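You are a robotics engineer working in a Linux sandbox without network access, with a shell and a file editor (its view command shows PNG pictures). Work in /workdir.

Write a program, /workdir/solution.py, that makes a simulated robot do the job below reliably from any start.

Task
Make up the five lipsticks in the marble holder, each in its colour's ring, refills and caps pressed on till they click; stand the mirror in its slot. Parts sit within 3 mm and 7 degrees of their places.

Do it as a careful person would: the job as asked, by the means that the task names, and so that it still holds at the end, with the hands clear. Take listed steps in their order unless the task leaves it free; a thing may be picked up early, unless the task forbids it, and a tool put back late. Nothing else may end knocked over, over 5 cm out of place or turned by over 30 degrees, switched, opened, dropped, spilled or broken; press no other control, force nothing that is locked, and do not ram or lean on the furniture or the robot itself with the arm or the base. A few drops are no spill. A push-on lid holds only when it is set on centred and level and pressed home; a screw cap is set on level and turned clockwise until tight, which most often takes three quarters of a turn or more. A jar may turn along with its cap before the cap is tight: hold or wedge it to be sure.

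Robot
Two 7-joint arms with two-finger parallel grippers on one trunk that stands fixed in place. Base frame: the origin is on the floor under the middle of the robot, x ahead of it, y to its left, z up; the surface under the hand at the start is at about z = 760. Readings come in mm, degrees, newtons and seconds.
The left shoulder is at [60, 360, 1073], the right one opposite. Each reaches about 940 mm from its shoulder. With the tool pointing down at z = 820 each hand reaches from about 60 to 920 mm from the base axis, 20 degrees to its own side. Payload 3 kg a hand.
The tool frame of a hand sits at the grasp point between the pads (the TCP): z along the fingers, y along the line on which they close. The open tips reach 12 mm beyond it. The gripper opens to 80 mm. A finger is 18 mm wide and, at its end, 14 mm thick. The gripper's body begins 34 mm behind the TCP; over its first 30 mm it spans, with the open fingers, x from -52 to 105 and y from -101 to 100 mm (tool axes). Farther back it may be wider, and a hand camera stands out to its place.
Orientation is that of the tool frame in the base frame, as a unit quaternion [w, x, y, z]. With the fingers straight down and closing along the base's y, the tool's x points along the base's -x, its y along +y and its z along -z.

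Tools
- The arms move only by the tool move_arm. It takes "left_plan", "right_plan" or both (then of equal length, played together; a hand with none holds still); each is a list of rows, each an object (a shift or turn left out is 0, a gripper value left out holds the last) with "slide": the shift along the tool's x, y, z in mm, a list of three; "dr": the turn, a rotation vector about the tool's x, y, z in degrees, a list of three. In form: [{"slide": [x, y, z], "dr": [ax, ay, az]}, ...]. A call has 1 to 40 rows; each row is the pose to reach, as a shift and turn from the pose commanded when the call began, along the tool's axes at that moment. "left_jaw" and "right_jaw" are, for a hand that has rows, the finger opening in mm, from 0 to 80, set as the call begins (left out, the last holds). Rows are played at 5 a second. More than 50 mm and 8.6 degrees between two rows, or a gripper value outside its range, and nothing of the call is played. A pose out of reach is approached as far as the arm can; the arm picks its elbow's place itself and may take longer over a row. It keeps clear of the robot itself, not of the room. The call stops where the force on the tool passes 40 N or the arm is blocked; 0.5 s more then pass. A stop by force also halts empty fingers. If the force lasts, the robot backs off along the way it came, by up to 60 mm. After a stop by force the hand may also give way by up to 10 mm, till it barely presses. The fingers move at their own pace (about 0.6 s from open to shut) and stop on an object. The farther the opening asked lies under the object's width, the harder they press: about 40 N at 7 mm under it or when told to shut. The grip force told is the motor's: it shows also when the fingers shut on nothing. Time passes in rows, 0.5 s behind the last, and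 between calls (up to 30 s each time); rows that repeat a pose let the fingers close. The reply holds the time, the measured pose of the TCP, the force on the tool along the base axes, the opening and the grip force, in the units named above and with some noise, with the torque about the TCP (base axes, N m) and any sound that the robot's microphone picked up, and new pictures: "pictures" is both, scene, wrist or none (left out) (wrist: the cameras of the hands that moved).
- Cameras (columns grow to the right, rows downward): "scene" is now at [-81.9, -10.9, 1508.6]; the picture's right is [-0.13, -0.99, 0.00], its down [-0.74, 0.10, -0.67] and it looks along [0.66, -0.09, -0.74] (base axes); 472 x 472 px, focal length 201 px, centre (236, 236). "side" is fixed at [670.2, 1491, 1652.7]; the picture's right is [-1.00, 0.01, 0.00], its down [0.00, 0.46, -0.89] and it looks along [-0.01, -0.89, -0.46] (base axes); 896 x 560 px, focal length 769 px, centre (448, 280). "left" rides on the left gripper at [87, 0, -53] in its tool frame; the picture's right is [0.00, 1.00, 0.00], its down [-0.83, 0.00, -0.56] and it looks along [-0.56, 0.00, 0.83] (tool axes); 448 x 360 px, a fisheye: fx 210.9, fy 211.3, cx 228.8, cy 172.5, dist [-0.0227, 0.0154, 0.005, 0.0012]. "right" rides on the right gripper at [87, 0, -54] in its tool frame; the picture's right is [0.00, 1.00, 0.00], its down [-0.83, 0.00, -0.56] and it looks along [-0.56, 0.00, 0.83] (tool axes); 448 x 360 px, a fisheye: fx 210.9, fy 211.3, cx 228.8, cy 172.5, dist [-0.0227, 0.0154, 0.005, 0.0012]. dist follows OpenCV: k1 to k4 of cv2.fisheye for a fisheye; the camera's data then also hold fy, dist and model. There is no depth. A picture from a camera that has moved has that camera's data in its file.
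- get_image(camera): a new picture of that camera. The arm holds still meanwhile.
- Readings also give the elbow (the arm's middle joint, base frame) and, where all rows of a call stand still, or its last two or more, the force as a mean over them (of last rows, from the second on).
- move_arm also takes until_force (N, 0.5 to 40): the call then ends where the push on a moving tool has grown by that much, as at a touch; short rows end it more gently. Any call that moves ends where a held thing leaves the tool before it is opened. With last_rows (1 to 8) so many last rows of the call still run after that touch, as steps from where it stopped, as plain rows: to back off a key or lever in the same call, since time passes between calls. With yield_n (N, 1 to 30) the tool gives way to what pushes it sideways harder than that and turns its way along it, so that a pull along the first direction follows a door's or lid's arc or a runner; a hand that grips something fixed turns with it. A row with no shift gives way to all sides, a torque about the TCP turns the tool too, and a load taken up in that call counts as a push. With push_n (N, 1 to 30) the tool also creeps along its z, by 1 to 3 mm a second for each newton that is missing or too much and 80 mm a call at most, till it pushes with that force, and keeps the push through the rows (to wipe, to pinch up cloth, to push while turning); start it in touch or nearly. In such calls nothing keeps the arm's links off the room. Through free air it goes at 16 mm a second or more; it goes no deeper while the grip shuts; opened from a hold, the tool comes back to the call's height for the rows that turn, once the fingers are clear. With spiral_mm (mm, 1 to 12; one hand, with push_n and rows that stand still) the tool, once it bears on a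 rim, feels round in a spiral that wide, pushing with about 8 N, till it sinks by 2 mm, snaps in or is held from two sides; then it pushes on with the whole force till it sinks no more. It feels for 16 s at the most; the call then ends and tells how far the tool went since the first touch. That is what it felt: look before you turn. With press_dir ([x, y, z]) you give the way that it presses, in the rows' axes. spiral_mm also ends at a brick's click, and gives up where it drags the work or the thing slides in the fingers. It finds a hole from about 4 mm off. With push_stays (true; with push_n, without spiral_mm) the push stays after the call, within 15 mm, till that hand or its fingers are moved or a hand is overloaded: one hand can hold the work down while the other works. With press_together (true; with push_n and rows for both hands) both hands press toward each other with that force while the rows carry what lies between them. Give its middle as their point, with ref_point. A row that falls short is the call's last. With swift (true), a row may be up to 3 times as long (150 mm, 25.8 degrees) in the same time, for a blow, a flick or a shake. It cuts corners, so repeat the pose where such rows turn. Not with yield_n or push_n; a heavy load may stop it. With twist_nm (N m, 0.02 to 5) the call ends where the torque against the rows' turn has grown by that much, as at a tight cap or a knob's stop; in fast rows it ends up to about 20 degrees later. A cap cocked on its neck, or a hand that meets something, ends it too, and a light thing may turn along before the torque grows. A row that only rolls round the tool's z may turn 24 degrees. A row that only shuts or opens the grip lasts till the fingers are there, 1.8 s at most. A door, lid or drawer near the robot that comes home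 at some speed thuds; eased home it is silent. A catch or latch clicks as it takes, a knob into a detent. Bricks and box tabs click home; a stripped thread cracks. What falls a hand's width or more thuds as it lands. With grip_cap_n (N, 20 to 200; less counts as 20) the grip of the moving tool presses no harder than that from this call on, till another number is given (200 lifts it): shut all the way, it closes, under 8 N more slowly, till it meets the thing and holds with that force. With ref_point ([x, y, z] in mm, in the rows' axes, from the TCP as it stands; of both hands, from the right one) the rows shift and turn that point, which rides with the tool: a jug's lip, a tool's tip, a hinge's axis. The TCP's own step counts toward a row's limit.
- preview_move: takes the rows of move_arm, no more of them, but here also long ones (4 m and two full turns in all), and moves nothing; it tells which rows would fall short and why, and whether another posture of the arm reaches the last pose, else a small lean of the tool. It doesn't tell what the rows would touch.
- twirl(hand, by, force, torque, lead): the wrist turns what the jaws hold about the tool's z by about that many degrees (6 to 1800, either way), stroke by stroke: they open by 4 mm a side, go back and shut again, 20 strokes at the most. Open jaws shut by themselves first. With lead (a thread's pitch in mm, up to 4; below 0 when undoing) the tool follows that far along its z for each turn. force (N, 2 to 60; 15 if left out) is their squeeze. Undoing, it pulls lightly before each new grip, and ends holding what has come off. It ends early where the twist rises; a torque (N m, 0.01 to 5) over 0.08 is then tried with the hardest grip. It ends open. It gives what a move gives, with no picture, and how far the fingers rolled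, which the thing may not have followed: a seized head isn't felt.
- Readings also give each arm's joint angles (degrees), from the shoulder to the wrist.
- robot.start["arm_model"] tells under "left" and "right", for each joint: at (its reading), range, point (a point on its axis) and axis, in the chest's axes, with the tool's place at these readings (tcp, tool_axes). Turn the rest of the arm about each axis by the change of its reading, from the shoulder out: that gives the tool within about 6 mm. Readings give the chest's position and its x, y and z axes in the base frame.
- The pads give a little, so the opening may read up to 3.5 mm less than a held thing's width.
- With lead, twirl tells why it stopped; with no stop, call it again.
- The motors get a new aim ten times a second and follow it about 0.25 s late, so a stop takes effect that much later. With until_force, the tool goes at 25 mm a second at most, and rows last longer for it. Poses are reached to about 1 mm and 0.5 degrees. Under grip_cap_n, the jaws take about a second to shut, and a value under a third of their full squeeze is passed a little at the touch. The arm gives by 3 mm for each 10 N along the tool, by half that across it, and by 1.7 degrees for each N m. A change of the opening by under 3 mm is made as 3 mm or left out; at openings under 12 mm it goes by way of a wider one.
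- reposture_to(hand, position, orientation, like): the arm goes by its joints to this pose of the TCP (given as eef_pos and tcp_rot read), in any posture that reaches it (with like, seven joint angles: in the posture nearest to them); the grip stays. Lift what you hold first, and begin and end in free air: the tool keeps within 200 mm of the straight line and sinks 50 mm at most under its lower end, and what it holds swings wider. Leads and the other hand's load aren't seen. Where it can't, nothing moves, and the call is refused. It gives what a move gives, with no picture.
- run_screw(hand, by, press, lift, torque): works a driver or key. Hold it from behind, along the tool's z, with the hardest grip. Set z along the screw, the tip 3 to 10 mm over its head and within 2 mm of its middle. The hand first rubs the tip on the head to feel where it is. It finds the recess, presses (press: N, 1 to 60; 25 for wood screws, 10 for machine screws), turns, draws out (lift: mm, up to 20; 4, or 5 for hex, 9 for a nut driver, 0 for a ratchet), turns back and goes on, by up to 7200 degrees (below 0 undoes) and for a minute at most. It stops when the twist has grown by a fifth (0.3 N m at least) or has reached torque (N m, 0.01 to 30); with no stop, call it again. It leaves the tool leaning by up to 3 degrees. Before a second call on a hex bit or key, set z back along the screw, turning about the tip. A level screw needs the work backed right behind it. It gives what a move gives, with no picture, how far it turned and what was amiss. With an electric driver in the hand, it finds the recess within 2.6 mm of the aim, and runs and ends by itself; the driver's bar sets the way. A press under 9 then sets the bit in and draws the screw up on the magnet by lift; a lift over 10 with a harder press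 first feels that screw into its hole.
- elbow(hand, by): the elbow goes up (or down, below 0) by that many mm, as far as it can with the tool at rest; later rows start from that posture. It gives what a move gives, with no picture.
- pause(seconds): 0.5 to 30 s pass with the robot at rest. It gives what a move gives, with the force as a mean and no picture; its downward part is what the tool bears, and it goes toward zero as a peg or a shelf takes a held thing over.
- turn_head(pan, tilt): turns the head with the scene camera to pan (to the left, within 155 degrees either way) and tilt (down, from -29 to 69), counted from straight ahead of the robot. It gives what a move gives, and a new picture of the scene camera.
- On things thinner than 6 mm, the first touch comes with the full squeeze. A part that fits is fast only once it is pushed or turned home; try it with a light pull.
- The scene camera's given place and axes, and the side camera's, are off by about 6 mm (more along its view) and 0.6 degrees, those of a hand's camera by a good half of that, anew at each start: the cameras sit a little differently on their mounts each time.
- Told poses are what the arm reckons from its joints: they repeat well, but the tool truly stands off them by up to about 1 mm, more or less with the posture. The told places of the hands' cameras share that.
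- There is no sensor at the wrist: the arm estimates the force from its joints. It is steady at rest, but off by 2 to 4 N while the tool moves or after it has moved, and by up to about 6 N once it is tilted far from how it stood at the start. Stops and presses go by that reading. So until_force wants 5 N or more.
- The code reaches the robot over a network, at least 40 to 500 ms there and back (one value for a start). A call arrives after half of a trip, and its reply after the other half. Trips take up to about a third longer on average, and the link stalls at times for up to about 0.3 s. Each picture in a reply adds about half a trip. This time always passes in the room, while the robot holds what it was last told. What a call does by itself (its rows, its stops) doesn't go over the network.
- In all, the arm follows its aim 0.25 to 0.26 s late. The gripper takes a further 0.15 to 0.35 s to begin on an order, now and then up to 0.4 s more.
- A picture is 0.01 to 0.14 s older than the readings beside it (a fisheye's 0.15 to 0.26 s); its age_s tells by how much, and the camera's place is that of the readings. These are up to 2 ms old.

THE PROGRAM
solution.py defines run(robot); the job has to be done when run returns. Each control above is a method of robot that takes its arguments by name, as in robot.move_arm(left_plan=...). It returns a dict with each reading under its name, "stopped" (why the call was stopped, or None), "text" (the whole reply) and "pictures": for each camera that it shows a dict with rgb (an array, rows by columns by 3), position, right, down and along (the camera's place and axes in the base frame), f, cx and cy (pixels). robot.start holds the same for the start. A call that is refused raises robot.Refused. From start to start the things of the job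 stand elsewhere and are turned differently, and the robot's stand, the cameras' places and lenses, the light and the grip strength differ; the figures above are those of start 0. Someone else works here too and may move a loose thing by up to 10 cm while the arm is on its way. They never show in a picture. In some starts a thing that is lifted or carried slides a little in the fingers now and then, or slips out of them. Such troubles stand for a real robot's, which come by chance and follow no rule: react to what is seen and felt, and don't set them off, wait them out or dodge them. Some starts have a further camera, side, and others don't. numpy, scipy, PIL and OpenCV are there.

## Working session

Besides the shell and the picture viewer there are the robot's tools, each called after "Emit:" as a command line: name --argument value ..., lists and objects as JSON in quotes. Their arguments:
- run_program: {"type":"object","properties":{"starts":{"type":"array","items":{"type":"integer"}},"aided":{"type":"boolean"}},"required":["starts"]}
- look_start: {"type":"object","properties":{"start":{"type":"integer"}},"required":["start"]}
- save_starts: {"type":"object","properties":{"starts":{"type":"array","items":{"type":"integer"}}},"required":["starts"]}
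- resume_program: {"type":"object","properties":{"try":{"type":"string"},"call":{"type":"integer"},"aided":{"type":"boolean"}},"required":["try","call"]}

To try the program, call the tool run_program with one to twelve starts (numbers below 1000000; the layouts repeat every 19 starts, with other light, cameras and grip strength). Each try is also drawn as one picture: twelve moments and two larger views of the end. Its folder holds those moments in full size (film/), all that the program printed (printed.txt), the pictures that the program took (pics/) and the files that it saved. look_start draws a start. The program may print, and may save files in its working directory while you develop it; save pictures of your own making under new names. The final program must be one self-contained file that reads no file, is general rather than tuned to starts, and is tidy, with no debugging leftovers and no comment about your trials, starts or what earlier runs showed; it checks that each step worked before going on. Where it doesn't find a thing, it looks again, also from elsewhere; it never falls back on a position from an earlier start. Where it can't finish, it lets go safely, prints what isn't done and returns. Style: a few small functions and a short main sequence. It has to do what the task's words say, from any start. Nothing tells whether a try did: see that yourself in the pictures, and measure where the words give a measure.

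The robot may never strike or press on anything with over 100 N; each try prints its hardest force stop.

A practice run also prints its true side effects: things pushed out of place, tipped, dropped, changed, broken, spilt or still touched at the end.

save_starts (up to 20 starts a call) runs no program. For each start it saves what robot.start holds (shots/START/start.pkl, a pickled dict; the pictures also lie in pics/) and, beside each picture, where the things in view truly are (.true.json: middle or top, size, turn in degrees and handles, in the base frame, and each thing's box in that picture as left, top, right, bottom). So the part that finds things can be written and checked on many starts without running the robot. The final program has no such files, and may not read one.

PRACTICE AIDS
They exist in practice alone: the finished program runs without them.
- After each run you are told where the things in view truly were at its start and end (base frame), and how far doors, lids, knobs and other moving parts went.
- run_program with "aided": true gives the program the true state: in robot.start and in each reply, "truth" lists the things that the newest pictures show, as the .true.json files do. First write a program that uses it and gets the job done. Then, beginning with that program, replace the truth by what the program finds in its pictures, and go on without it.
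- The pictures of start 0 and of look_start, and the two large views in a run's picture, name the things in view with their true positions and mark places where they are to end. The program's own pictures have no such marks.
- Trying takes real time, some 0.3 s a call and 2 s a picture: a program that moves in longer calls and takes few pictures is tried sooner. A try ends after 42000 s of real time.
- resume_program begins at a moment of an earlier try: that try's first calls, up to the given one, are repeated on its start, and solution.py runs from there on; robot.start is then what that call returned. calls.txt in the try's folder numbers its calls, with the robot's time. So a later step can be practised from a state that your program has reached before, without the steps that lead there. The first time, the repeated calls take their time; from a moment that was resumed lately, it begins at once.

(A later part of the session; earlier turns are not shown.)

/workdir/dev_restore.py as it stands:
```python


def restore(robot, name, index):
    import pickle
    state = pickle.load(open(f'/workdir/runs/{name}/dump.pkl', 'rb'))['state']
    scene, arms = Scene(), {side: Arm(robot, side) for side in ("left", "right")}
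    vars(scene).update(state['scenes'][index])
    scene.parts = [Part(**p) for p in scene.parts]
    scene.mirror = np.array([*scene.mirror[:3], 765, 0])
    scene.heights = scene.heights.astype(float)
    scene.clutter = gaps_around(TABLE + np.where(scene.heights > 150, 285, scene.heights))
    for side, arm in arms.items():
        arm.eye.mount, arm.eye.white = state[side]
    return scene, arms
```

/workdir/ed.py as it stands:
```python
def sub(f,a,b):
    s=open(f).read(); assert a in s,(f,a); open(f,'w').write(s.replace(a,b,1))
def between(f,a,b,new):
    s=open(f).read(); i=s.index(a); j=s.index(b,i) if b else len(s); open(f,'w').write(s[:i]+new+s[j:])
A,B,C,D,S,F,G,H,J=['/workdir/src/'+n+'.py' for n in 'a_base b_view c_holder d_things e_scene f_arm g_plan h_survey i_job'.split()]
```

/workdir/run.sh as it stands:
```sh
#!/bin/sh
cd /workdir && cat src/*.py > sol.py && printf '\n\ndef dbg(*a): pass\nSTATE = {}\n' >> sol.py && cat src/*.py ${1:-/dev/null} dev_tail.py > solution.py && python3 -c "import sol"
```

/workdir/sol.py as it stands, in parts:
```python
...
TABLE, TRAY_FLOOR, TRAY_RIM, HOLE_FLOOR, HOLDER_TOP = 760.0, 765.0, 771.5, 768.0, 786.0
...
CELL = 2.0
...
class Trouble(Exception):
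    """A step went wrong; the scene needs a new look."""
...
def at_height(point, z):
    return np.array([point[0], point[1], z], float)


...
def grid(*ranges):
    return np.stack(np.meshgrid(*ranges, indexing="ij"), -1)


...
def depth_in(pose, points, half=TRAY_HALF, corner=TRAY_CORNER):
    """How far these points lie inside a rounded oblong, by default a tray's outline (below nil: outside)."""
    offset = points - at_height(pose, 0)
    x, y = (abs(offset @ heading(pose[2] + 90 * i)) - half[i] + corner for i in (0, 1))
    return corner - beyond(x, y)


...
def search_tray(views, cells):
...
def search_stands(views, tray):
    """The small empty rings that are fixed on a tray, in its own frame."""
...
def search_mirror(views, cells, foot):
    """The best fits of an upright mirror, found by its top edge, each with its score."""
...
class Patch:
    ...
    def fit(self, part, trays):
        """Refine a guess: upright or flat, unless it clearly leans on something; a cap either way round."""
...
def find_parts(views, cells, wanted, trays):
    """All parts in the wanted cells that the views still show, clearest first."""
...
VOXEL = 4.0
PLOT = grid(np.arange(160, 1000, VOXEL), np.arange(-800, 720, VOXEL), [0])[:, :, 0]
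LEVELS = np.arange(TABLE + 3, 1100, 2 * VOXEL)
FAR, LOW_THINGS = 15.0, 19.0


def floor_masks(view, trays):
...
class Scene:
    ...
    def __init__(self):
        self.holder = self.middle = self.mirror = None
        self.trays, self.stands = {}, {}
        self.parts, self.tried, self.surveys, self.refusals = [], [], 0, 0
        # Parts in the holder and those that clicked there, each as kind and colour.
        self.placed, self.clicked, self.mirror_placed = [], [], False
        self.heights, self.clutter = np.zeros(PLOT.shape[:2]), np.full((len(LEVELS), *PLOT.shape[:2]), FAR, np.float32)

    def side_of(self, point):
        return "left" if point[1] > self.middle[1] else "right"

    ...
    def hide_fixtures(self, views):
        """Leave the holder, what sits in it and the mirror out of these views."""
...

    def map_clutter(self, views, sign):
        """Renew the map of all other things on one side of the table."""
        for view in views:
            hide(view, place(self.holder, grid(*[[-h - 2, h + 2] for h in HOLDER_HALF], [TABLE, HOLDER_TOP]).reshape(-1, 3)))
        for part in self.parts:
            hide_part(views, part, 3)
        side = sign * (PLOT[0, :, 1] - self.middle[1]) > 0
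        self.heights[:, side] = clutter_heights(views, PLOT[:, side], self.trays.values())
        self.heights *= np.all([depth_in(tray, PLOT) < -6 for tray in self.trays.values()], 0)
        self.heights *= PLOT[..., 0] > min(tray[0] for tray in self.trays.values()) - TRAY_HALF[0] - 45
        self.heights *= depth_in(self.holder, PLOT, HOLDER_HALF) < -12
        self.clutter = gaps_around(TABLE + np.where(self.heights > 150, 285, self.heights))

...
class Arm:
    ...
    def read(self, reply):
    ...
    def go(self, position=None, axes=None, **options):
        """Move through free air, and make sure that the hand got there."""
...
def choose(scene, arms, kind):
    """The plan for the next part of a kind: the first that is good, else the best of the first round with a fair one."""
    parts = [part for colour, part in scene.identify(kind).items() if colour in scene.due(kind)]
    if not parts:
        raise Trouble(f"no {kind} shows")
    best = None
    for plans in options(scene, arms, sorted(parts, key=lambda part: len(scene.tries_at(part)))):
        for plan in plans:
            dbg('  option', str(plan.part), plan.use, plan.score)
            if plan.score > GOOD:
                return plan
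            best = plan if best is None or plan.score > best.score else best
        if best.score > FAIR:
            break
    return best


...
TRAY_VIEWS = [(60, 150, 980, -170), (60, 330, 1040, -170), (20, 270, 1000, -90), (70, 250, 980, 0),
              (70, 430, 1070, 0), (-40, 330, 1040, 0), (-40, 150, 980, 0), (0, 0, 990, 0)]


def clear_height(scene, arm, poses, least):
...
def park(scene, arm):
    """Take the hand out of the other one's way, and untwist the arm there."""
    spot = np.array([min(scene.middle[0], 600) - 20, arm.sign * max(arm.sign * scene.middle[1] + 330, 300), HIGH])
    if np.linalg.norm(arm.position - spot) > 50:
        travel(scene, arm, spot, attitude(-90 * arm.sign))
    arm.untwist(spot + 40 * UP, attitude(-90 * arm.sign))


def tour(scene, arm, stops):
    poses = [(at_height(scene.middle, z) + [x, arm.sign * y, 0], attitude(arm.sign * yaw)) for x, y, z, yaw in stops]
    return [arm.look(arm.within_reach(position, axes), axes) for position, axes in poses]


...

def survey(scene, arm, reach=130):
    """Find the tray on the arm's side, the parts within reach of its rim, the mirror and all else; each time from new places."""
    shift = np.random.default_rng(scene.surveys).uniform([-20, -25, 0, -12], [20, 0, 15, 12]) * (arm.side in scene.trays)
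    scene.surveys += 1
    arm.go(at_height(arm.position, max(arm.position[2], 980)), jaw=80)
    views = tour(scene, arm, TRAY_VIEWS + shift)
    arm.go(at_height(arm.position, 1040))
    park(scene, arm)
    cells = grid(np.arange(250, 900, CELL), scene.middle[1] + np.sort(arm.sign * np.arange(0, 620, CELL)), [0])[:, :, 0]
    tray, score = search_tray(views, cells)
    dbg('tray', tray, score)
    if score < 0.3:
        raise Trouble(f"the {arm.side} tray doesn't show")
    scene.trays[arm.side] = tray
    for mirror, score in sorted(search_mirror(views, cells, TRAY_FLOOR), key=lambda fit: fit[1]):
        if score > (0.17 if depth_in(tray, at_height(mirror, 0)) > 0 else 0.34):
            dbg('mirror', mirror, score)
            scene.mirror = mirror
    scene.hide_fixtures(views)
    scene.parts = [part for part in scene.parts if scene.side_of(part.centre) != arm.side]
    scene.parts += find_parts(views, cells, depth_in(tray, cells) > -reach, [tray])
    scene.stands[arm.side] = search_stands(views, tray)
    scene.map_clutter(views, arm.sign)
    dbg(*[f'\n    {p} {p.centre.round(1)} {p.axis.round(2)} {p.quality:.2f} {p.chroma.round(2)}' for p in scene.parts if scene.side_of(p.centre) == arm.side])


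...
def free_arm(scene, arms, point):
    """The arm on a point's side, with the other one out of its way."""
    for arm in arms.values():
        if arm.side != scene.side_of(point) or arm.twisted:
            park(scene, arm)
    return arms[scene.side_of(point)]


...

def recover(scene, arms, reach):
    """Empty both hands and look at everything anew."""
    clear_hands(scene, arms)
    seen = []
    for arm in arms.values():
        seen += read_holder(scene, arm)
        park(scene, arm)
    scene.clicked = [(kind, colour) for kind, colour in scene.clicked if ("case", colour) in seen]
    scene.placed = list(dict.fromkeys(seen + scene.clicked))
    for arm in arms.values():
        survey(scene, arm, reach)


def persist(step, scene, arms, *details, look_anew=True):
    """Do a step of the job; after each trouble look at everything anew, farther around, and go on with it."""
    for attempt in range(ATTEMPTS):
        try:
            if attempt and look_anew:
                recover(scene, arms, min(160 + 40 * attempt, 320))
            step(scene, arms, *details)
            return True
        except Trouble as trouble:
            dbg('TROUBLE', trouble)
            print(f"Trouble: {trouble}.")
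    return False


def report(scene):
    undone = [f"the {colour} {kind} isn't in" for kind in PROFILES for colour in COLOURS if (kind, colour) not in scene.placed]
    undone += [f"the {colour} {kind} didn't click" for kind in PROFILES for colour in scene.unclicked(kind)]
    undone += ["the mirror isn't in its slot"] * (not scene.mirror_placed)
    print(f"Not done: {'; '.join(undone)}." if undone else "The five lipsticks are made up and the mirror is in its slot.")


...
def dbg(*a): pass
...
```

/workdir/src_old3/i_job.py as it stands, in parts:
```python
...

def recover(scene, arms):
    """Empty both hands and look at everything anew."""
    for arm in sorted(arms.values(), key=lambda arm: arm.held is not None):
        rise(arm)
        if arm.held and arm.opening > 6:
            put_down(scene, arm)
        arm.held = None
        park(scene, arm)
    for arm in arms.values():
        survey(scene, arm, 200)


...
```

```bash
cd /workdir && sed -n 1,250p src/d_things.py
```

```text
# ---------------------------------------------------------------- trays and mirror

TRAY_HALF, TRAY_CORNER = np.array([90.0, 124.0]), 15.0
MIRROR_HALF, MIRROR_HEIGHT, MIRROR_GRIP = 40.0, 85.0, 72.0
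STAND_TOP, MIRROR_STAND_TOP = 774.0, 781.0


def depth_in(pose, points, half=TRAY_HALF, corner=TRAY_CORNER):
    """How far these points lie inside a rounded oblong, by default a tray's outline (below nil: outside)."""
    offset = points - at_height(pose, 0)
    x, y = (abs(offset @ heading(pose[2] + 90 * i)) - half[i] + corner for i in (0, 1))
    return corner - beyond(x, y)


def fit_tray(views, tray, spread):
    """Fit a tray's outline, grey within and wood without. Gives its pose and a score up to 1."""
    rim = [(sx * TRAY_HALF[0], y, sx, 0) for sx in (-1, 1) for y in np.arange(-105, 106, 7)] + \
          [(x, sy * TRAY_HALF[1], 0, sy) for sy in (-1, 1) for x in np.arange(-70, 71, 7)]
    rim = np.array(rim, float)
    spots, outward = np.c_[rim[:, :2], np.zeros(len(rim))], np.c_[rim[:, 2:], np.zeros(len(rim))]

    def score(poses, gap):
        total = weights = 0
        for view in views:
            sight = view.origin - place(tray, spots)
            wall_shows = np.sum(sight * place([0, 0, tray[2]], outward), 1) > 0
            edge = spots + np.where(wall_shows, TABLE, TRAY_RIM)[:, None] * UP
            weight = view.sample(view.valid, place(tray, edge)) * (200 / np.linalg.norm(sight, axis=1)) ** 4
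            inner, outer = (view.sample(view.looks("grey"), place(poses, edge + k * gap * outward)) for k in (-1, 1))
            total, weights = total + (inner - outer) @ weight, weights + weight.sum()
        return total / (weights + 1e-6)
    for gap in (max(spread, 2), 1.2):
        tray, _ = refine(lambda poses: score(poses, gap), tray, [gap, gap, gap / 2], 7, 30)
    return tray, score(tray[None], 3)[0]


def mosaic(views, name, cells):
    """The mean of a map over the views that show each cell, the better views counting more."""
    total = weights = 0
    for view in views:
        weight = view.sample(view.free, cells) * view.merit(cells)
        total, weights = total + weight * view.sample(view.looks(name), cells), weights + weight
    return (total / (weights + 0.02)).astype(np.float32)


def best_matches(image, cells, kernel, angles, count):
    """The poses at which a turned kernel matches an image best, no two of them close together."""
    matches = np.array([cv2.filter2D(image, -1, kernel(a), borderType=cv2.BORDER_CONSTANT) for a in angles])
    best = matches.max(0)
    peaks = np.argwhere(best == ndimage.maximum_filter(best, 9))
    peaks = peaks[np.argsort(-best[tuple(peaks.T)])[:count]]
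    return [np.array([*cells[i, j, :2], angles[matches[:, i, j].argmax()]]) for i, j in peaks]


def search_tray(views, cells):
    def kernel(angle):
        depth = depth_in([0, 0, angle], grid(*[np.arange(-160, 161, CELL)] * 2, [0])[:, :, 0])
        inner, outer = (depth > 0) & (depth < 12), (depth < 0) & (depth > -12)
        return inner / inner.sum() - outer / outer.sum()
    guesses = best_matches(mosaic(views, "grey", at_level(cells, TRAY_FLOOR)), cells, kernel, range(-90, 90, 4), 3)
    return max((fit_tray(views, pose, 4) for pose in guesses), key=lambda fit: fit[1])


def search_stands(views, tray):
    """The small empty rings that are fixed on a tray, in its own frame."""
    local = grid(np.arange(-76, 77, 1.0), np.arange(-110, 111, 1.0), [STAND_TOP])[:, :, 0]
    radius = np.linalg.norm(grid(*[np.arange(-9, 10)] * 2), axis=-1)
    ring, hole = abs(radius - 7.2) < 1, radius < 4
    cells = place(tray, local)
    match = cv2.filter2D(mosaic(views, "light", cells), -1, ring / ring.sum() - hole / hole.sum())
    match *= ndimage.uniform_filter(mosaic(views, "grey", cells), 15)
    return local[(match == ndimage.maximum_filter(match, 21)) & (match > 0.35)]


def on_mirror(poses, local):
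    """Points counted from a mirror's foot in the base frame; its pose is x, y, angle, the foot's height and its roll."""
    poses = np.asarray(poses, float)
    top = MIRROR_HEIGHT * UP
    rolled = (local - top) @ turn(poses[..., 4:] * [0, 1, 0]) + top
    return place(poses, rolled + poses[..., None, 3:4] * UP)


def mirror_edges():
    """Points along the mirror's top and sides, and for each the way out of the mirror."""
    top = [(x, 0, MIRROR_HEIGHT, 0, 0, 1) for x in np.arange(-38, 39, 4)]
    sides = [(k * MIRROR_HALF, 0, z, k, 0, 0) for k in (-1, 1) for z in np.arange(24, 84, 5)]
    return np.hsplit(np.array(top + sides, float), 2)


def mirror_score(views, poses):
    """How well the gold frame and the ends of its top show for these poses, up to 1."""
    edges, outward = mirror_edges()
    ends = np.repeat([[-37, 0, MIRROR_HEIGHT], [37, 0, MIRROR_HEIGHT]], 5, 0)
    local = np.vstack([edges - [0.7, 0, 2.8] * outward, ends - 2.8 * UP])
    along = np.vstack([np.cross(outward, [0, 1, 0]), 0 * ends + [0, 1, 0]])
    spots, total, weights = on_mirror(poses, local), 0, 0
    tangent = on_mirror(poses, local + along) - spots
    for view in views:
        sight = spots - view.origin
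        across = unit(np.cross(sight, tangent))
        weight = view.sample(view.valid, spots) * (200 / np.linalg.norm(sight.mean((0, 1)))) ** 2
        on, beside = (sum(view.sample(view.looks("gold"), spots + k * across) for k in shifts)
                      for shifts in ((-1.5, 0, 1.5), (-5, 5)))
        total, weights = total + (weight * (on / 3 - beside / 2)).sum(-1), weights + weight.sum(-1)
    return total / (weights + 5)


def fit_mirror(views, mirror, spread=(2.5, 2.5, 1.5, 0, 0)):
    return refine(lambda poses: mirror_score(views, poses), mirror, spread, 10, 40)


def search_mirror(views, cells, foot):
    """The best fits of an upright mirror, found by its top edge, each with its score."""
    def kernel(angle):
        window = grid(*[np.arange(-48, 49, CELL)] * 2, [0])[:, :, 0]
        along, across = abs(window @ heading(angle)), abs(window @ heading(angle + 90))
        edge, beside = (along < MIRROR_HALF) & (across < 2.5), (along < MIRROR_HALF + 7) & (across < 9)
        return edge / edge.sum() - beside / beside.sum()
    gold = mosaic(views, "gold", at_level(cells, foot + MIRROR_HEIGHT))
    return [fit_mirror(views, [*pose, foot, 0]) for pose in best_matches(gold, cells, kernel, range(0, 180, 5), 5)]


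def fit_crooked(views, mirror):
    """The best fit of a mirror that sits on one corner near this pose."""
    guesses = [mirror + [*(shift * heading(mirror[2]))[:2], 0, 0.7 * abs(roll), roll]
               for roll in (-14, -7, 7, 14) for shift in (-8, 0, 8)]
    return max((fit_mirror(views, guess, (3, 3, 1.5, 3, 3)) for guess in guesses), key=lambda fit: fit[1])


def hide(view, corners):
    """Leave out the pixels within the outline of these points."""
    if (corners - view.origin).dot(view.axes[2]).min() > 0:
        hull = cv2.convexHull(np.round(np.stack(view.project(corners), -1)).astype(np.int32))
        cv2.fillConvexPoly(view.free, hull, 0)


def mirror_outline(mirror):
    return on_mirror(mirror, grid([-41.5, 41.5], [-3.5, 3.5], [0, MIRROR_HEIGHT + 1.5]).reshape(-1, 3))


# ---------------------------------------------------------------- lipstick parts

@dataclass(eq=False)
class Part:
    kind: str
    colour: str
    centre: np.ndarray
    axis: np.ndarray
    gain: float = 0.0
    quality: float = 0.0
    chroma: np.ndarray = None

    def __str__(self):
        return f"{self.colour} {self.kind}"

    @property
    def length(self):
        return PROFILES[self.kind][-1][1]

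    @property
    def radius(self):
        return max(piece[2] for piece in PROFILES[self.kind])

    def point(self, s):
        """The point of the axis that lies s above the lower end."""
        return self.centre + np.multiply.outer(np.asarray(s, float) - self.length / 2, self.axis)

    def carried(self, old, new):
        """The part as it rides along from one pose (position, axes) to another."""
        rotation = new[1] @ old[1].T
        return replace(self, centre=new[0] + rotation @ (self.centre - old[0]), axis=rotation @ self.axis)

    def gap(self, points):
        """The distance of these points from the part."""
        offset = points - self.point(0)
        along = offset @ self.axis
        side = np.sqrt(np.maximum((offset * offset).sum(-1) - along * along, 0))
        return np.min([beyond(side - radius, abs(along - (low + high) / 2) - (high - low) / 2)
                       for low, high, radius, _ in PROFILES[self.kind]], 0)


def half_height(kind, rise):
    """How far a part reaches below its centre when its axis has this upward share."""
    length, level = PROFILES[kind][-1][1], np.sqrt(np.maximum(1 - rise ** 2, 0))
    return np.max([(length / 2 - s) * rise + radius * level
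                   for low, high, radius, _ in PROFILES[kind] for s in (low, high)], 0)


def floor_at(trays, points):
    return TABLE + (TRAY_FLOOR - TABLE) * np.any([depth_in(tray, points) > 0 for tray in trays], 0)


class Patch:
    """The pixels around a point in the best views, on which guesses at a part are rated."""

    def __init__(self, views, colour, centre, step, reach=36, most=4, least=0.4):
        columns = []
        views = [v for v in views if v.sample(v.free, centre + 14 * CIRCLE).mean() >= least]
        for view in sorted(views, key=lambda v: -v.merit(centre))[:most]:
            size = np.linalg.norm(view.origin - centre) / view.picture["f"]
            stride, (x, y), half = max(1, round(step / size)), view.project(centre), 1.25 * reach / size
            box = np.s_[max(int(y - half), 0):int(y + half):stride, max(int(x - half), 0):int(x + half):stride]
            rays = view.eye.rays[box] @ view.axes
            keep = (np.linalg.norm(np.cross(rays, centre - view.origin), axis=-1) < reach) & (view.free[box] > 0)
            maps = [image[box][keep] for image in (view.chroma, view.looks(colour), view.looks("gold"), view.blend(colour))]
            same = [*(view.origin - centre), stride ** 2 * size / min(len(views), most)]
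            columns.append(np.column_stack([rays[keep], np.tile(same, (keep.sum(), 1)), *maps]))
        data = np.vstack(columns or [np.zeros((0, 12))]).astype(np.float32)
        self.centre, self.blur = centre, np.float32(step)
        self.rays, self.origins, self.weight, self.chroma = data[:, :3], data[:, 3:6], data[:, 6], data[:, 7:9]
        self.paint, self.gold, blend = data[:, 9:].T
        self.worth = [self.weight * (2 * np.maximum(share, 0.6 * blend) - 0.9) for share in (self.paint, self.gold)]

    def cover(self, kind, centres, axes, grown=0):
        """For each guess and pixel, how much of the pixel shows the part's paint and how much its gold."""
        rays, origins, length = self.rays, self.origins, PROFILES[kind][-1][1]
        axes = axes.astype(np.float32)
        base = (centres - self.centre - axes * length / 2).astype(np.float32)
        cos = axes @ rays.T
        sin = np.sqrt(1.000001 - np.minimum(cos * cos, 1))
        side = abs(np.cross(base, axes) @ rays.T - axes @ np.cross(rays, origins).T) / sin
        along = ((base @ rays.T - (origins * rays).sum(1)) * cos
                 - (base * axes).sum(1)[:, None] + axes @ origins.T) / sin
        inside = {False: -99, True: -99}
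        for low, high, radius, is_gold in PROFILES[kind]:
            bulge = np.sqrt(np.maximum((radius + grown) ** 2 - side * side, 0)) * abs(cos)
            ends = bulge + ((high - low) / 2 + grown) * sin - abs(along - (high + low) / 2 * sin)
            inside[is_gold] = np.maximum(inside[is_gold], np.minimum(radius + grown - side, ends))
        paint, gold = (np.clip(0.5 + inside[k] / self.blur, 0, 1) for k in (False, True))
        both, gold_in_front = np.maximum(paint + gold - 1, 0), (cos > 0) == PROFILES[kind][0][3]
        return paint - both * gold_in_front, gold - both * ~gold_in_front

    def gain(self, kind, centres, axes):
        """The area that looks as each guess would have it, less the area that doesn't."""
        paint, gold = self.cover(kind, centres, axes)
        return paint @ self.worth[0] + gold @ self.worth[1]

    def shares(self, part):
        """How much of the part's paint and of its gold shows in place, and how much paint shows around it."""
        pose = part.kind, part.centre[None], part.axis[None]
        paint, gold = (share[0] * self.weight for share in self.cover(*pose))
        around = (sum(self.cover(*pose, 6)) - sum(self.cover(*pose, 3)))[0] * self.weight
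        return [share @ seen / (share.sum() + 10)
                for share, seen in ((paint, self.paint), (gold, self.gold), (around, self.paint))]

    def rated(self, part):
        """The part with its gain, and with a quality up to 1."""
        paint, gold, around = self.shares(part)
```

```bash
cd /workdir && sed -n 250,350p src/d_things.py; cat t_drops.py | head -40
```

```text
        paint, gold, around = self.shares(part)
        quality = np.sqrt(paint * max(gold, 0.3 * (part.kind == "cap"))) - around
        return replace(part, gain=float(self.gain(part.kind, part.centre[None], part.axis[None])[0]), quality=float(quality))

    def fit_resting(self, part, trays, spread, rounds=7):
        """Refine a guess that stands upright or lies flat."""
        def poses(rows):
            axes = heading(rows[:, 2]) if abs(part.axis[2]) < 0.7 else np.sign(part.axis[2]) * UP + 0 * rows
            return rows * [1, 1, 0] + (floor + half_height(part.kind, axes[:, 2]))[:, None] * UP, axes
        floor = floor_at(trays, part.centre)
        row, _ = refine(lambda rows: self.gain(part.kind, *poses(rows)), [*part.centre[:2], bearing(part.axis)],
                        [spread, spread, 3 * spread], rounds, 24)
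        centres, axes = poses(row[None])
        return self.rated(replace(part, centre=centres[0], axis=axes[0]))

    def fit_free(self, part, shifts, tilts, spread=2):
        """Refine a guess by shifting it along some directions and tilting it toward others."""
        def poses(rows):
            return part.centre + rows[:, :len(shifts)] @ shifts, unit(20 * part.axis + rows[:, len(shifts):] @ tilts)
        start = np.zeros(len(shifts) + len(tilts))
        row, _ = refine(lambda rows: self.gain(part.kind, *poses(rows)), start, start + spread, 10, 36)
        centres, axes = poses(row[None])
        return self.rated(replace(part, centre=centres[0], axis=axes[0]))

    def fit(self, part, trays):
        """Refine a guess: upright or flat, unless it clearly leans on something; a cap either way round."""
        guesses = [part] + [replace(part, centre=part.centre + 4 * part.axis, axis=-part.axis)] * (part.kind == "cap")
        resting = max((self.fit_resting(guess, trays, 1.3) for guess in guesses), key=lambda fit: fit.gain)
        free = self.fit_free(resting, np.eye(3), np.eye(3))
        low = free.centre[2] - half_height(free.kind, free.axis[2])
        leans = 0.2 < abs(free.axis[2]) < 0.97 and abs(low - 763) < 7 and free.gain > 1.2 * resting.gain
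        part = free if leans else resting
        return replace(part, chroma=self.paint_chroma(part))

    def guess(self, kind, colour, seed, trays):
        """The best rough pose, lying or standing, that puts the part's paint near the seed."""
        length = PROFILES[kind][-1][1]
        painted = np.array([piece[:2] for piece in PROFILES[kind] if not piece[3]])
        shifts = length / 2 - np.linspace(painted.min() + 7, painted.max() - 7, 3)
        level = np.repeat(heading(np.arange(0, 360, 20.0)), 3, 0)
        axes = np.vstack([level, np.repeat([UP, -UP if kind == "cap" else UP], 25, 0)])
        offsets = np.vstack([level * np.tile(shifts, 18)[:, None],
                             np.tile(grid(*[np.arange(-8, 9, 4)] * 2, [0]).reshape(-1, 3), (2, 1))])
        centres = at_height(seed, floor_at(trays, seed)) + offsets + half_height(kind, axes[:, 2])[:, None] * UP
        gains = self.gain(kind, centres, axes)
        return Part(kind, colour, centres[gains.argmax()], axes[gains.argmax()], gains.max())

    def paint_chroma(self, part):
        """The chroma of the reddest fifth of the part's paint, which mirrors its surroundings least."""
        paint = self.cover(part.kind, part.centre[None], part.axis[None], -1)[0][0] * self.paint > 0.5
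        chroma = self.chroma[paint] if paint.any() else np.zeros((1, 2))
        return np.median(chroma[chroma[:, 0] >= np.percentile(chroma[:, 0], 80)], 0)


def outline(part, margin=0.5):
    """Points on the rims of a part's cylinders, a set for each cylinder."""
    a = unit(np.cross(part.axis, [0.6, 0.48, 0.64]))
    circle = CIRCLE[::3, :1] * a + CIRCLE[::3, 1:2] * np.cross(part.axis, a)
    return [np.vstack([part.point(s) + (radius + margin) * circle for s in (low - margin, high + margin)])
            for low, high, radius, _ in PROFILES[part.kind]]


def hide_part(views, part, margin=0.5):
    for view, points in itertools.product(views, outline(part, margin)):
        hide(view, points)


def paint_seeds(views, colour, cells, wanted):
    """Where in the wanted cells the views agree on a blob of this paint."""
    for z in (773, 800):
        paint = ndimage.gaussian_filter(mosaic(views, colour, at_level(cells, z)), 5.5 / CELL)
        peaks = (paint == ndimage.maximum_filter(paint, 11)) & (paint > (0.15 if z == 773 else 0.27)) & wanted
        yield from at_level(cells, z)[peaks]


def detect(views, colour, seed, trays):
    """The part that best explains a blob of paint, or None."""
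    patch = Patch(views, colour, seed, 2.6, 46)
    guesses = [patch.guess(kind, colour, seed, trays) for kind in PROFILES]
    least = max(0.4 * max(g.gain for g in guesses), 25)
    part = max((patch.fit_resting(g, trays, 2.5, 6) for g in guesses if g.gain > least),
               key=lambda p: p.gain, default=None)
    return part if part and part.quality > 0.15 else None


def find_parts(views, cells, wanted, trays):
    """All parts in the wanted cells that the views still show, clearest first."""
    found = []
    for _ in range(3):
        guesses = [detect(views, colour, seed, trays) for colour in COLOURS
                   for seed in paint_seeds(views, colour, cells, wanted)]
        before = len(found)
        for guess in sorted(filter(None, guesses), key=lambda g: -g.gain * g.quality):
            if Patch(views, guess.colour, guess.centre, 2.6).rated(guess).gain > 0.6 * guess.gain:
                part = Patch(views, guess.colour, guess.centre, 1.5, most=5).fit(guess, trays)
                if part.quality > 0.25:
                    found.append(part)
                    hide_part(views, part)
        if len(found) == before:
            break
    return found
import glob,re,sys,numpy as np
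for f in sorted(glob.glob('runs/0[123][0-9]_start*/log.txt')):
    L=open(f).read().split('\n'); cur=None
    for i,l in enumerate(L):
        if l.startswith('=='): cur=l.split()
        if l.startswith('TROUBLE') and ('left the tool' in l or 'slipped' in l) and cur and len(cur)>3:
            calls=[x for x in L[max(i-8,0):i] if x.startswith('  #')][-2:]
            pos=[re.search(r' ([lr]) \d+ \[([^\]]*)\]',c) for c in calls]
            nxt=[]
            for m in L[i:i+130]:
                if m.startswith('=='): break
                if re.match(r'\s+%s %s \['%(cur[1],cur[2]),m): nxt.append(re.sub(r'\s+',' ',m)[:60])
            print(f[5:16],cur[1:5],[p.group(1)+' '+p.group(2) for p in pos if p],'->',nxt[:2])
```

```bash
cd /workdir && export OMP_NUM_THREADS=1 OPENBLAS_NUM_THREADS=1 && python3 t_drops.py 2>&1 | cut -c1-200 | tail -40; ls runs/030_start105/film
```

```text
016_start15 ['brown', 'refill', 'passed', 'left'] ['l 363.4, 230.2, 920.5', 'l 388.6, 141.3, 921.9'] -> [' brown refill [367.25 109.51 768.2 ] [-1. -0.06 0. ] 0.81 [ ', ' brown refill [ 429.04 -246.09
019_start1/ ['brown', 'case', 'in', 'left'] ['l 512.9, 427.9, 920.3', 'l 516.0, 195.0, 920.5'] -> [' brown case [515.85 256.03 785.5 ] [0. 0. 1.] 0.5 [ 0.27 -0.']
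020_start29 ['red', 'cap', 'passed', 'left'] ['l 500.3, 170.8, 919.8', 'l 509.7, 30.7, 924.6'] -> [' red cap [508.45 86.2 776. ] [ 0.71 -0.71 0. ] 0.53 [1.05 0.']
020_start30 ['red', 'case', 'in', 'left'] ['l 698.6, 340.1, 920.0', 'l 667.5, 66.1, 920.6'] -> [' red case [790.42 15.2 771. ] [-0.7 0.72 0. ] 0.75 [1.28 0.1']
020_start30 ['pink', 'refill', 'passed', 'left'] ['l 697.1, 374.9, 802.8', 'l 697.9, 375.3, 920.3'] -> [' pink refill [707.62 393.07 773.2 ] [0.62 0.78 0. ] 0.68 [0.']
022_start42 ['pink', 'refill', 'moved', 'left'] ['l 500.4, 182.8, 920.4', 'l 600.2, 279.2, 920.6'] -> [' pink refill [600.84 268.82 773.2 ] [-0.15 -0.99 0. ] 0.61 [']
026_start62 ['purple', 'case', 'in', 'right'] ['r 427.2, -284.8, 919.9', 'r 490.1, -62.4, 920.5'] -> [' purple case [ 391.32 -213.44 771. ] [0.49 0.87 0. ] 0.81 [0']
027_start60 ['purple', 'case', 'in', 'right'] ['r 461.2, -514.8, 920.1', 'r 472.0, -220.3, 920.3'] -> []
027_start65 ['red', 'refill', 'passed', 'right'] ['l 424.8, 202.3, 920.6', 'l 426.3, 201.4, 871.3'] -> [' red refill [427.4 203.7 788. ] [0. 0. 1.] 0.59 [1.08 0.05]']
027_start67 ['orange', 'refill', 'moved', 'right'] ['r 467.9, -437.3, 919.1', 'r 467.1, -438.8, 837.6'] -> []
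027_start68 ['red', 'refill', 'passed', 'right'] ['r 591.5, -351.1, 806.6', 'r 591.9, -350.8, 920.0'] -> [' red refill [ 589.1 -338.6 773.2] [0.35 0.94 0. ] 0.77 [0.99']
027_start68 ['pink', 'refill', 'moved', 'left'] ['l 684.1, 369.3, 920.0', 'l 682.6, 368.9, 838.3'] -> [' pink refill [682.9 365.5 773.2] [-0.44 -0.9 0. ] 0.70 [0.56', ' pink refill [804.8 126.2 768.2]
027_start68 ['purple', 'cap', 'in', 'left'] ['l 658.5, 297.3, 919.7', 'l 657.6, 205.1, 919.7'] -> [' purple cap [659.6 244.7 792. ] [0. 0. 1.] 0.43 [0.55 0.56] ']
027_start68 ['purple', 'cap', 'in', 'left'] ['l 659.0, 243.4, 919.2', 'l 656.4, 80.7, 919.8'] -> []
030_start10 ['brown', 'cap', 'moved', 'left'] ['l 418.1, 200.8, 807.9', 'l 418.2, 200.7, 869.8'] -> [' brown cap [413.1 211.5 776. ] [-0.27 0.96 0. ] 0.75 [ 0.39 ']
030_start10 ['red', 'cap', 'passed', 'left'] ['l 458.1, 346.9, 889.5', 'l 455.2, 164.1, 910.5'] -> [' red cap [432.4 204.4 778.3] [-0.51 -0.82 -0.27] 0.65 [1.17 ']
030_start10 ['red', 'case', 'in', 'left'] ['l 517.8, 299.0, 819.0', 'l 517.3, 298.8, 869.9'] -> [' red case [ 497.2 -292.5 780.5] [0. 0. 1.] 0.41 [0.59 0.17] ']
00_0s.png
01_58s.png
02_127s.png
03_205s.png
04_322s.png
05_499s.png
06_766s.png
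07_949s.png
08_1170s.png
09_1442s.png
10_1876s.png
11_2199s.png
```

View /workdir/start0/pics/000_side.png

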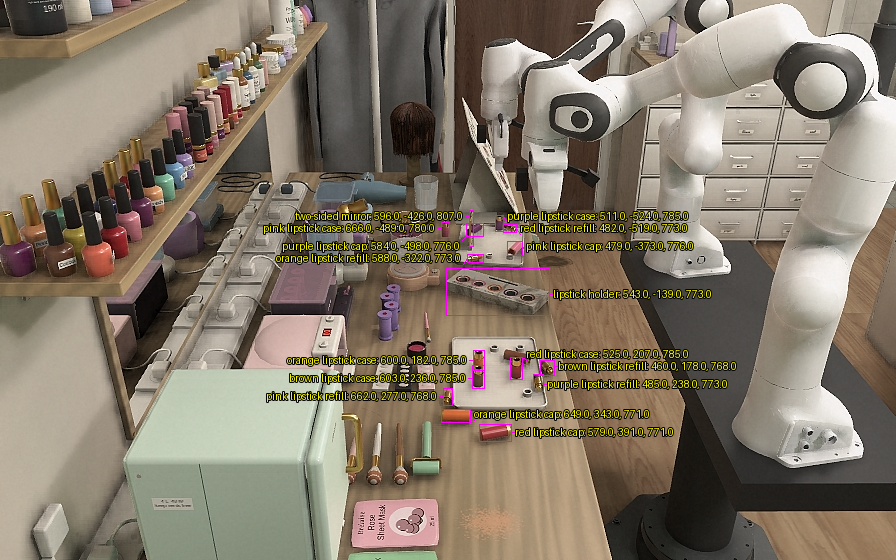

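```bash
cd /workdir && export OMP_NUM_THREADS=1 OPENBLAS_NUM_THREADS=1 && python3 - <<'EOF'
from ed import *
sub(S,'np.arange(-800, 720, VOXEL)','np.arange(-1000, 1000, VOXEL)')
sub(S,'''FAR, LOW_THINGS = 15.0, 19.0
''','''FAR, LOW_THINGS = 15.0, 19.0
RANGES = (130, 200, 320, 600)  # how far around a tray parts are searched for, at each level of search
''')
sub(S,'''        self.parts, self.tried, self.surveys, self.refusals = [], [], 0, 0
''','''        self.parts, self.tried, self.surveys, self.refusals, self.search = [], [], 0, 0, 0
''')
sub(S,'''    def map_clutter(self, views, sign):
        """Renew the map of all other things on one side of the table."""''','''    def map_clutter(self, views, sign, extent):
        """Renew the map of all other things on one side of the table, up to so far from its middle."""''')
sub(S,'''        side = sign * (PLOT[0, :, 1] - self.middle[1]) > 0
''','''        side = abs(sign * (PLOT[0, :, 1] - self.middle[1]) - extent / 2) < extent / 2
''')
sub(H,'''              (70, 430, 1070, 0), (-40, 330, 1040, 0), (-40, 150, 980, 0), (0, 0, 990, 0)]
''','''              (70, 430, 1070, 0), (-40, 330, 1040, 0), (-40, 150, 980, 0), (0, 0, 990, 0)]
FAR_VIEWS = [(-20, 560, 1070, -90), (-20, 780, 1070, -90), (-70, 900, 1070, 0), (-70, 720, 1070, 0), (-70, 520, 1070, 0)]
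''')
between(H,'def survey(','    dbg(*[f','''def strip(scene, arm, extent):
    """The cells of the table on an arm's side, up to so far from its middle."""
    return grid(np.arange(250, 900, CELL), scene.middle[1] + np.sort(arm.sign * np.arange(0, extent, CELL)), [0])[:, :, 0]


def survey(scene, arm):
    """Find the tray on the arm's side, the parts around it, the mirror and all else; each time from new places."""
    shift = np.random.default_rng(scene.surveys).uniform([-20, -25, 0, -12], [20, 0, 15, 12]) * (arm.side in scene.trays)
    scene.surveys += 1
    reach = RANGES[scene.search]
    arm.go(at_height(arm.position, max(arm.position[2], 980)), jaw=80)
    views = tour(scene, arm, TRAY_VIEWS[:5] + FAR_VIEWS * (reach == RANGES[-1]) + TRAY_VIEWS[5:] + shift)
    arm.go(at_height(arm.position, 1040))
    park(scene, arm)
    cells = strip(scene, arm, 620)
    tray, score = search_tray(views, cells)
    dbg('tray', tray, score)
    if score < 0.3:
        raise Trouble(f"the {arm.side} tray doesn't show")
    scene.trays[arm.side] = tray
    for mirror, score in sorted(search_mirror(views, cells, TRAY_FLOOR), key=lambda fit: fit[1]):
        if score > (0.17 if depth_in(tray, at_height(mirror, 0)) > 0 else 0.34):
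            dbg('mirror', mirror, score)
            scene.mirror = mirror
    scene.hide_fixtures(views)
    cells = strip(scene, arm, 490 + reach)
    scene.parts = [part for part in scene.parts if scene.side_of(part.centre) != arm.side]
    scene.parts += find_parts(views, cells, depth_in(tray, cells) > -reach, [tray])
    scene.stands[arm.side] = search_stands(views, tray)
    scene.map_clutter(views, arm.sign, 660 + reach)
''')
sub(G,'''    if not parts:
        raise Trouble(f"no {kind} shows")''','''    if not parts:
        scene.search = min(scene.search + 1, len(RANGES) - 1)
        raise Trouble(f"no {kind} shows")''')
sub(J,'def recover(scene, arms, reach):','def recover(scene, arms):')
sub(J,'''    for arm in arms.values():
        survey(scene, arm, reach)
''','''    scene.search = max(scene.search, 1)
    for arm in arms.values():
        survey(scene, arm)
''')
sub(J,'''    """Do a step of the job; after each trouble look at everything anew, farther around, and go on with it."""
''','''    """Do a step of the job; after each trouble look at everything anew and go on with it."""
    scene.search = 0
''')
sub(J,'recover(scene, arms, min(160 + 40 * attempt, 320))','recover(scene, arms)')
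EOF
python3 - <<'EOF'
s=open('/workdir/dev_restore.py').read()
if 'pad' not in s:
    s=s.replace("    scene.heights = scene.heights.astype(float)\n","    scene.heights = scene.heights.astype(float)\n    if scene.heights.shape[1] == 380: scene.heights = np.pad(scene.heights, ((0, 0), (50, 70)))\n")
    open('/workdir/dev_restore.py','w').write(s)
EOF
grep -n "snapshot\|^==\|TROUBLE" runs/030_start105/log.txt | head -24; n=$(grep -n "no case shows" runs/030_start105/log.txt | head -1 | cut -d: -f1); sed -n "$((n-4)),$((n+2))p" runs/030_start105/log.txt | cut -c1-200; grep -E "^\s+(red|pink|orange|purple|brown) case" runs/030_start105/log.txt | awk '{print $1,$2,int($3/1)}' | head -0; cat tmp_main.py
```

```text
65:== red case in left -0.71 None
66:snapshot 0
79:TROUBLE the red case slipped
132:== pink case in right -0.73 None
133:snapshot 1
164:== orange case passed left -0.45 None
165:snapshot 2
188:TROUBLE the orange case has swung so far in the fingers that the hands would meet
247:== orange case passed left -0.25 None
248:snapshot 3
290:== purple case in right -0.86 None
291:snapshot 4
321:== brown case in left -0.71 None
322:snapshot 5
352:TROUBLE no case shows
399:TROUBLE no case shows
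446:TROUBLE no case shows
493:TROUBLE no case shows
540:TROUBLE no case shows
587:TROUBLE no case shows
635:TROUBLE no case shows
682:TROUBLE no case shows
686:== purple refill passed left -1.3 None
687:snapshot 6
  #231  t577.8 l 6 [486.7, -187.1, 919.5] F [1.7, -2.0, -1.6] w 29.6 0.1 q [ 34  36  21  92 -16  55 -39] 
seated brown case False
  #232  t581.0 l 13 [486.0, -97.8, 920.8] F [2.7, -0.1, -0.5] w 80.1 0.0 q [ 40  24   7 109  -4  48  37] pic89 {'left_jaw': 80.0}
holder [ 514.68 -104.14  257.75] [-0.   -0.11  0.06] 0.89
TROUBLE no case shows
  #233  t581.9 l 1 [486.0, -97.8, 920.8] F [2.6, -0.1, -0.5] w 80.1 0.0 q [ 40  24   7 109  -4  48  37] 
  #234  t585.1 l 13 [490.9, 300.1, 1080.1] F [-0.4, -1.4, -2.3] w 80.1 0.1 q [ 19 -20 -10 139  -4  61 -79] 


def run(robot):
    arm = Arm(robot, "left")
    arm.move(hold=2, pictures="wrist")
    for opening in (31, 40, 52):
        arm.move(hold=4, jaw=opening, pictures="wrist")
    arm.shift(12 * UP, 4, hold=2, pictures="wrist")
    arm.shift(60 * UP, 10, hold=2, pictures="wrist")
```

```bash
cd /workdir && export OMP_NUM_THREADS=1 OPENBLAS_NUM_THREADS=1 && cat dev_restore.py > tmp_main.py && cat >> tmp_main.py <<'EOF'


def run(robot):
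    scene, arms = restore(robot, '030_start105', 5)
    scene.placed.append(('case', 'brown')); scene.parts = [p for p in scene.parts if str(p) != 'brown case']
    persist(fit_all, scene, arms, 'case')
    report(scene)
EOF
./run.sh tmp_main.py; sed -n 230,234p runs/030_start105/calls.txt | cut -c1-150
```

```text
230 576.0 s move_arm
231 577.8 s move_arm
232 581.0 s move_arm
233 581.9 s move_arm
234 585.1 s move_arm
```

Emit:
resume_program --try "030_start105" --call 232

```text
start 105: the program ran to its end; ended at 831 s after 88 calls; force stops 0; side effects: none; picture: runs/031_start105/film.png
truly, at the start (base frame, mm): lipstick holder middle [515.0, -104.0, 773.0], turned -102.0 degrees; red lipstick case middle [518.0, 299.0, 785.0], turned 165.0 degrees; pink lipstick case middle [497.0, -293.0, 780.0], turned 1.0 degrees; orange lipstick case middle [634.0, 244.0, 778.0], turned -152.0 degrees; purple lipstick case middle [486.0, -482.0, 785.0], turned 145.0 degrees; brown lipstick case middle [438.0, 143.0, 785.0], turned -169.0 degrees; two-sided mirror middle [568.0, -430.0, 807.0], turned -90.0 degrees; red lipstick refill middle [533.0, -441.0, 773.0], turned 38.0 degrees; pink lipstick refill middle [583.0, 154.0, 773.0], turned -163.0 degrees; orange lipstick refill middle [407.0, -471.0, 768.0], turned 164.0 degrees; purple lipstick refill middle [500.0, 183.0, 773.0], turned 165.0 degrees; brown lipstick refill middle [524.0, 236.0, 773.0], turned 107.0 degrees; red lipstick cap middle [585.0, 97.0, 776.0], turned -86.0 degrees; pink lipstick cap middle [454.0, -322.0, 776.0], turned -180.0 degrees; orange lipstick cap middle [535.0, 136.0, 776.0], turned 150.0 degrees; purple lipstick cap middle [549.0, -352.0, 776.0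], turned -127.0 degrees
truly, at the end (base frame, mm): lipstick holder middle [515.0, -104.0, 773.0], turned -102.0 degrees; red lipstick case middle [524.0, -16.0, 788.0], turned -98.0 degrees; pink lipstick case middle [515.0, -59.0, 788.0], turned 49.0 degrees; orange lipstick case middle [505.0, -102.0, 788.0], turned 177.0 degrees; purple lipstick case middle [495.0, -145.0, 788.0], turned 164.0 degrees; brown lipstick case middle [487.0, -188.0, 788.0], turned -137.0 degrees; two-sided mirror middle [568.0, -430.0, 807.0], turned -90.0 degrees; red lipstick refill middle [533.0, -441.0, 773.0], turned 38.0 degrees; pink lipstick refill middle [583.0, 154.0, 773.0], turned -163.0 degrees; orange lipstick refill middle [407.0, -471.0, 768.0], turned 164.0 degrees; purple lipstick refill middle [500.0, 183.0, 773.0], turned 165.0 degrees; brown lipstick refill middle [524.0, 236.0, 773.0], turned 107.0 degrees; red lipstick cap middle [585.0, 97.0, 776.0], turned -86.0 degrees; pink lipstick cap middle [454.0, -322.0, 776.0], turned -180.0 degrees; orange lipstick cap middle [535.0, 136.0, 776.0], turned -113.0 degrees; purple lipstick cap middle [549.0, -352.0, 776.0], turned -127.0 degrees
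Trouble: no case shows.
Trouble: no case shows.
Not done: the red refill isn't in; the pink refill isn't in; the orange refill isn't in; the purple refill isn't in; the brown refill isn't in; the red cap isn't in; the pink cap isn't in; the orange cap isn't in; the purple cap isn't in; the brown cap isn't in; the mirror isn't in its slot.
```

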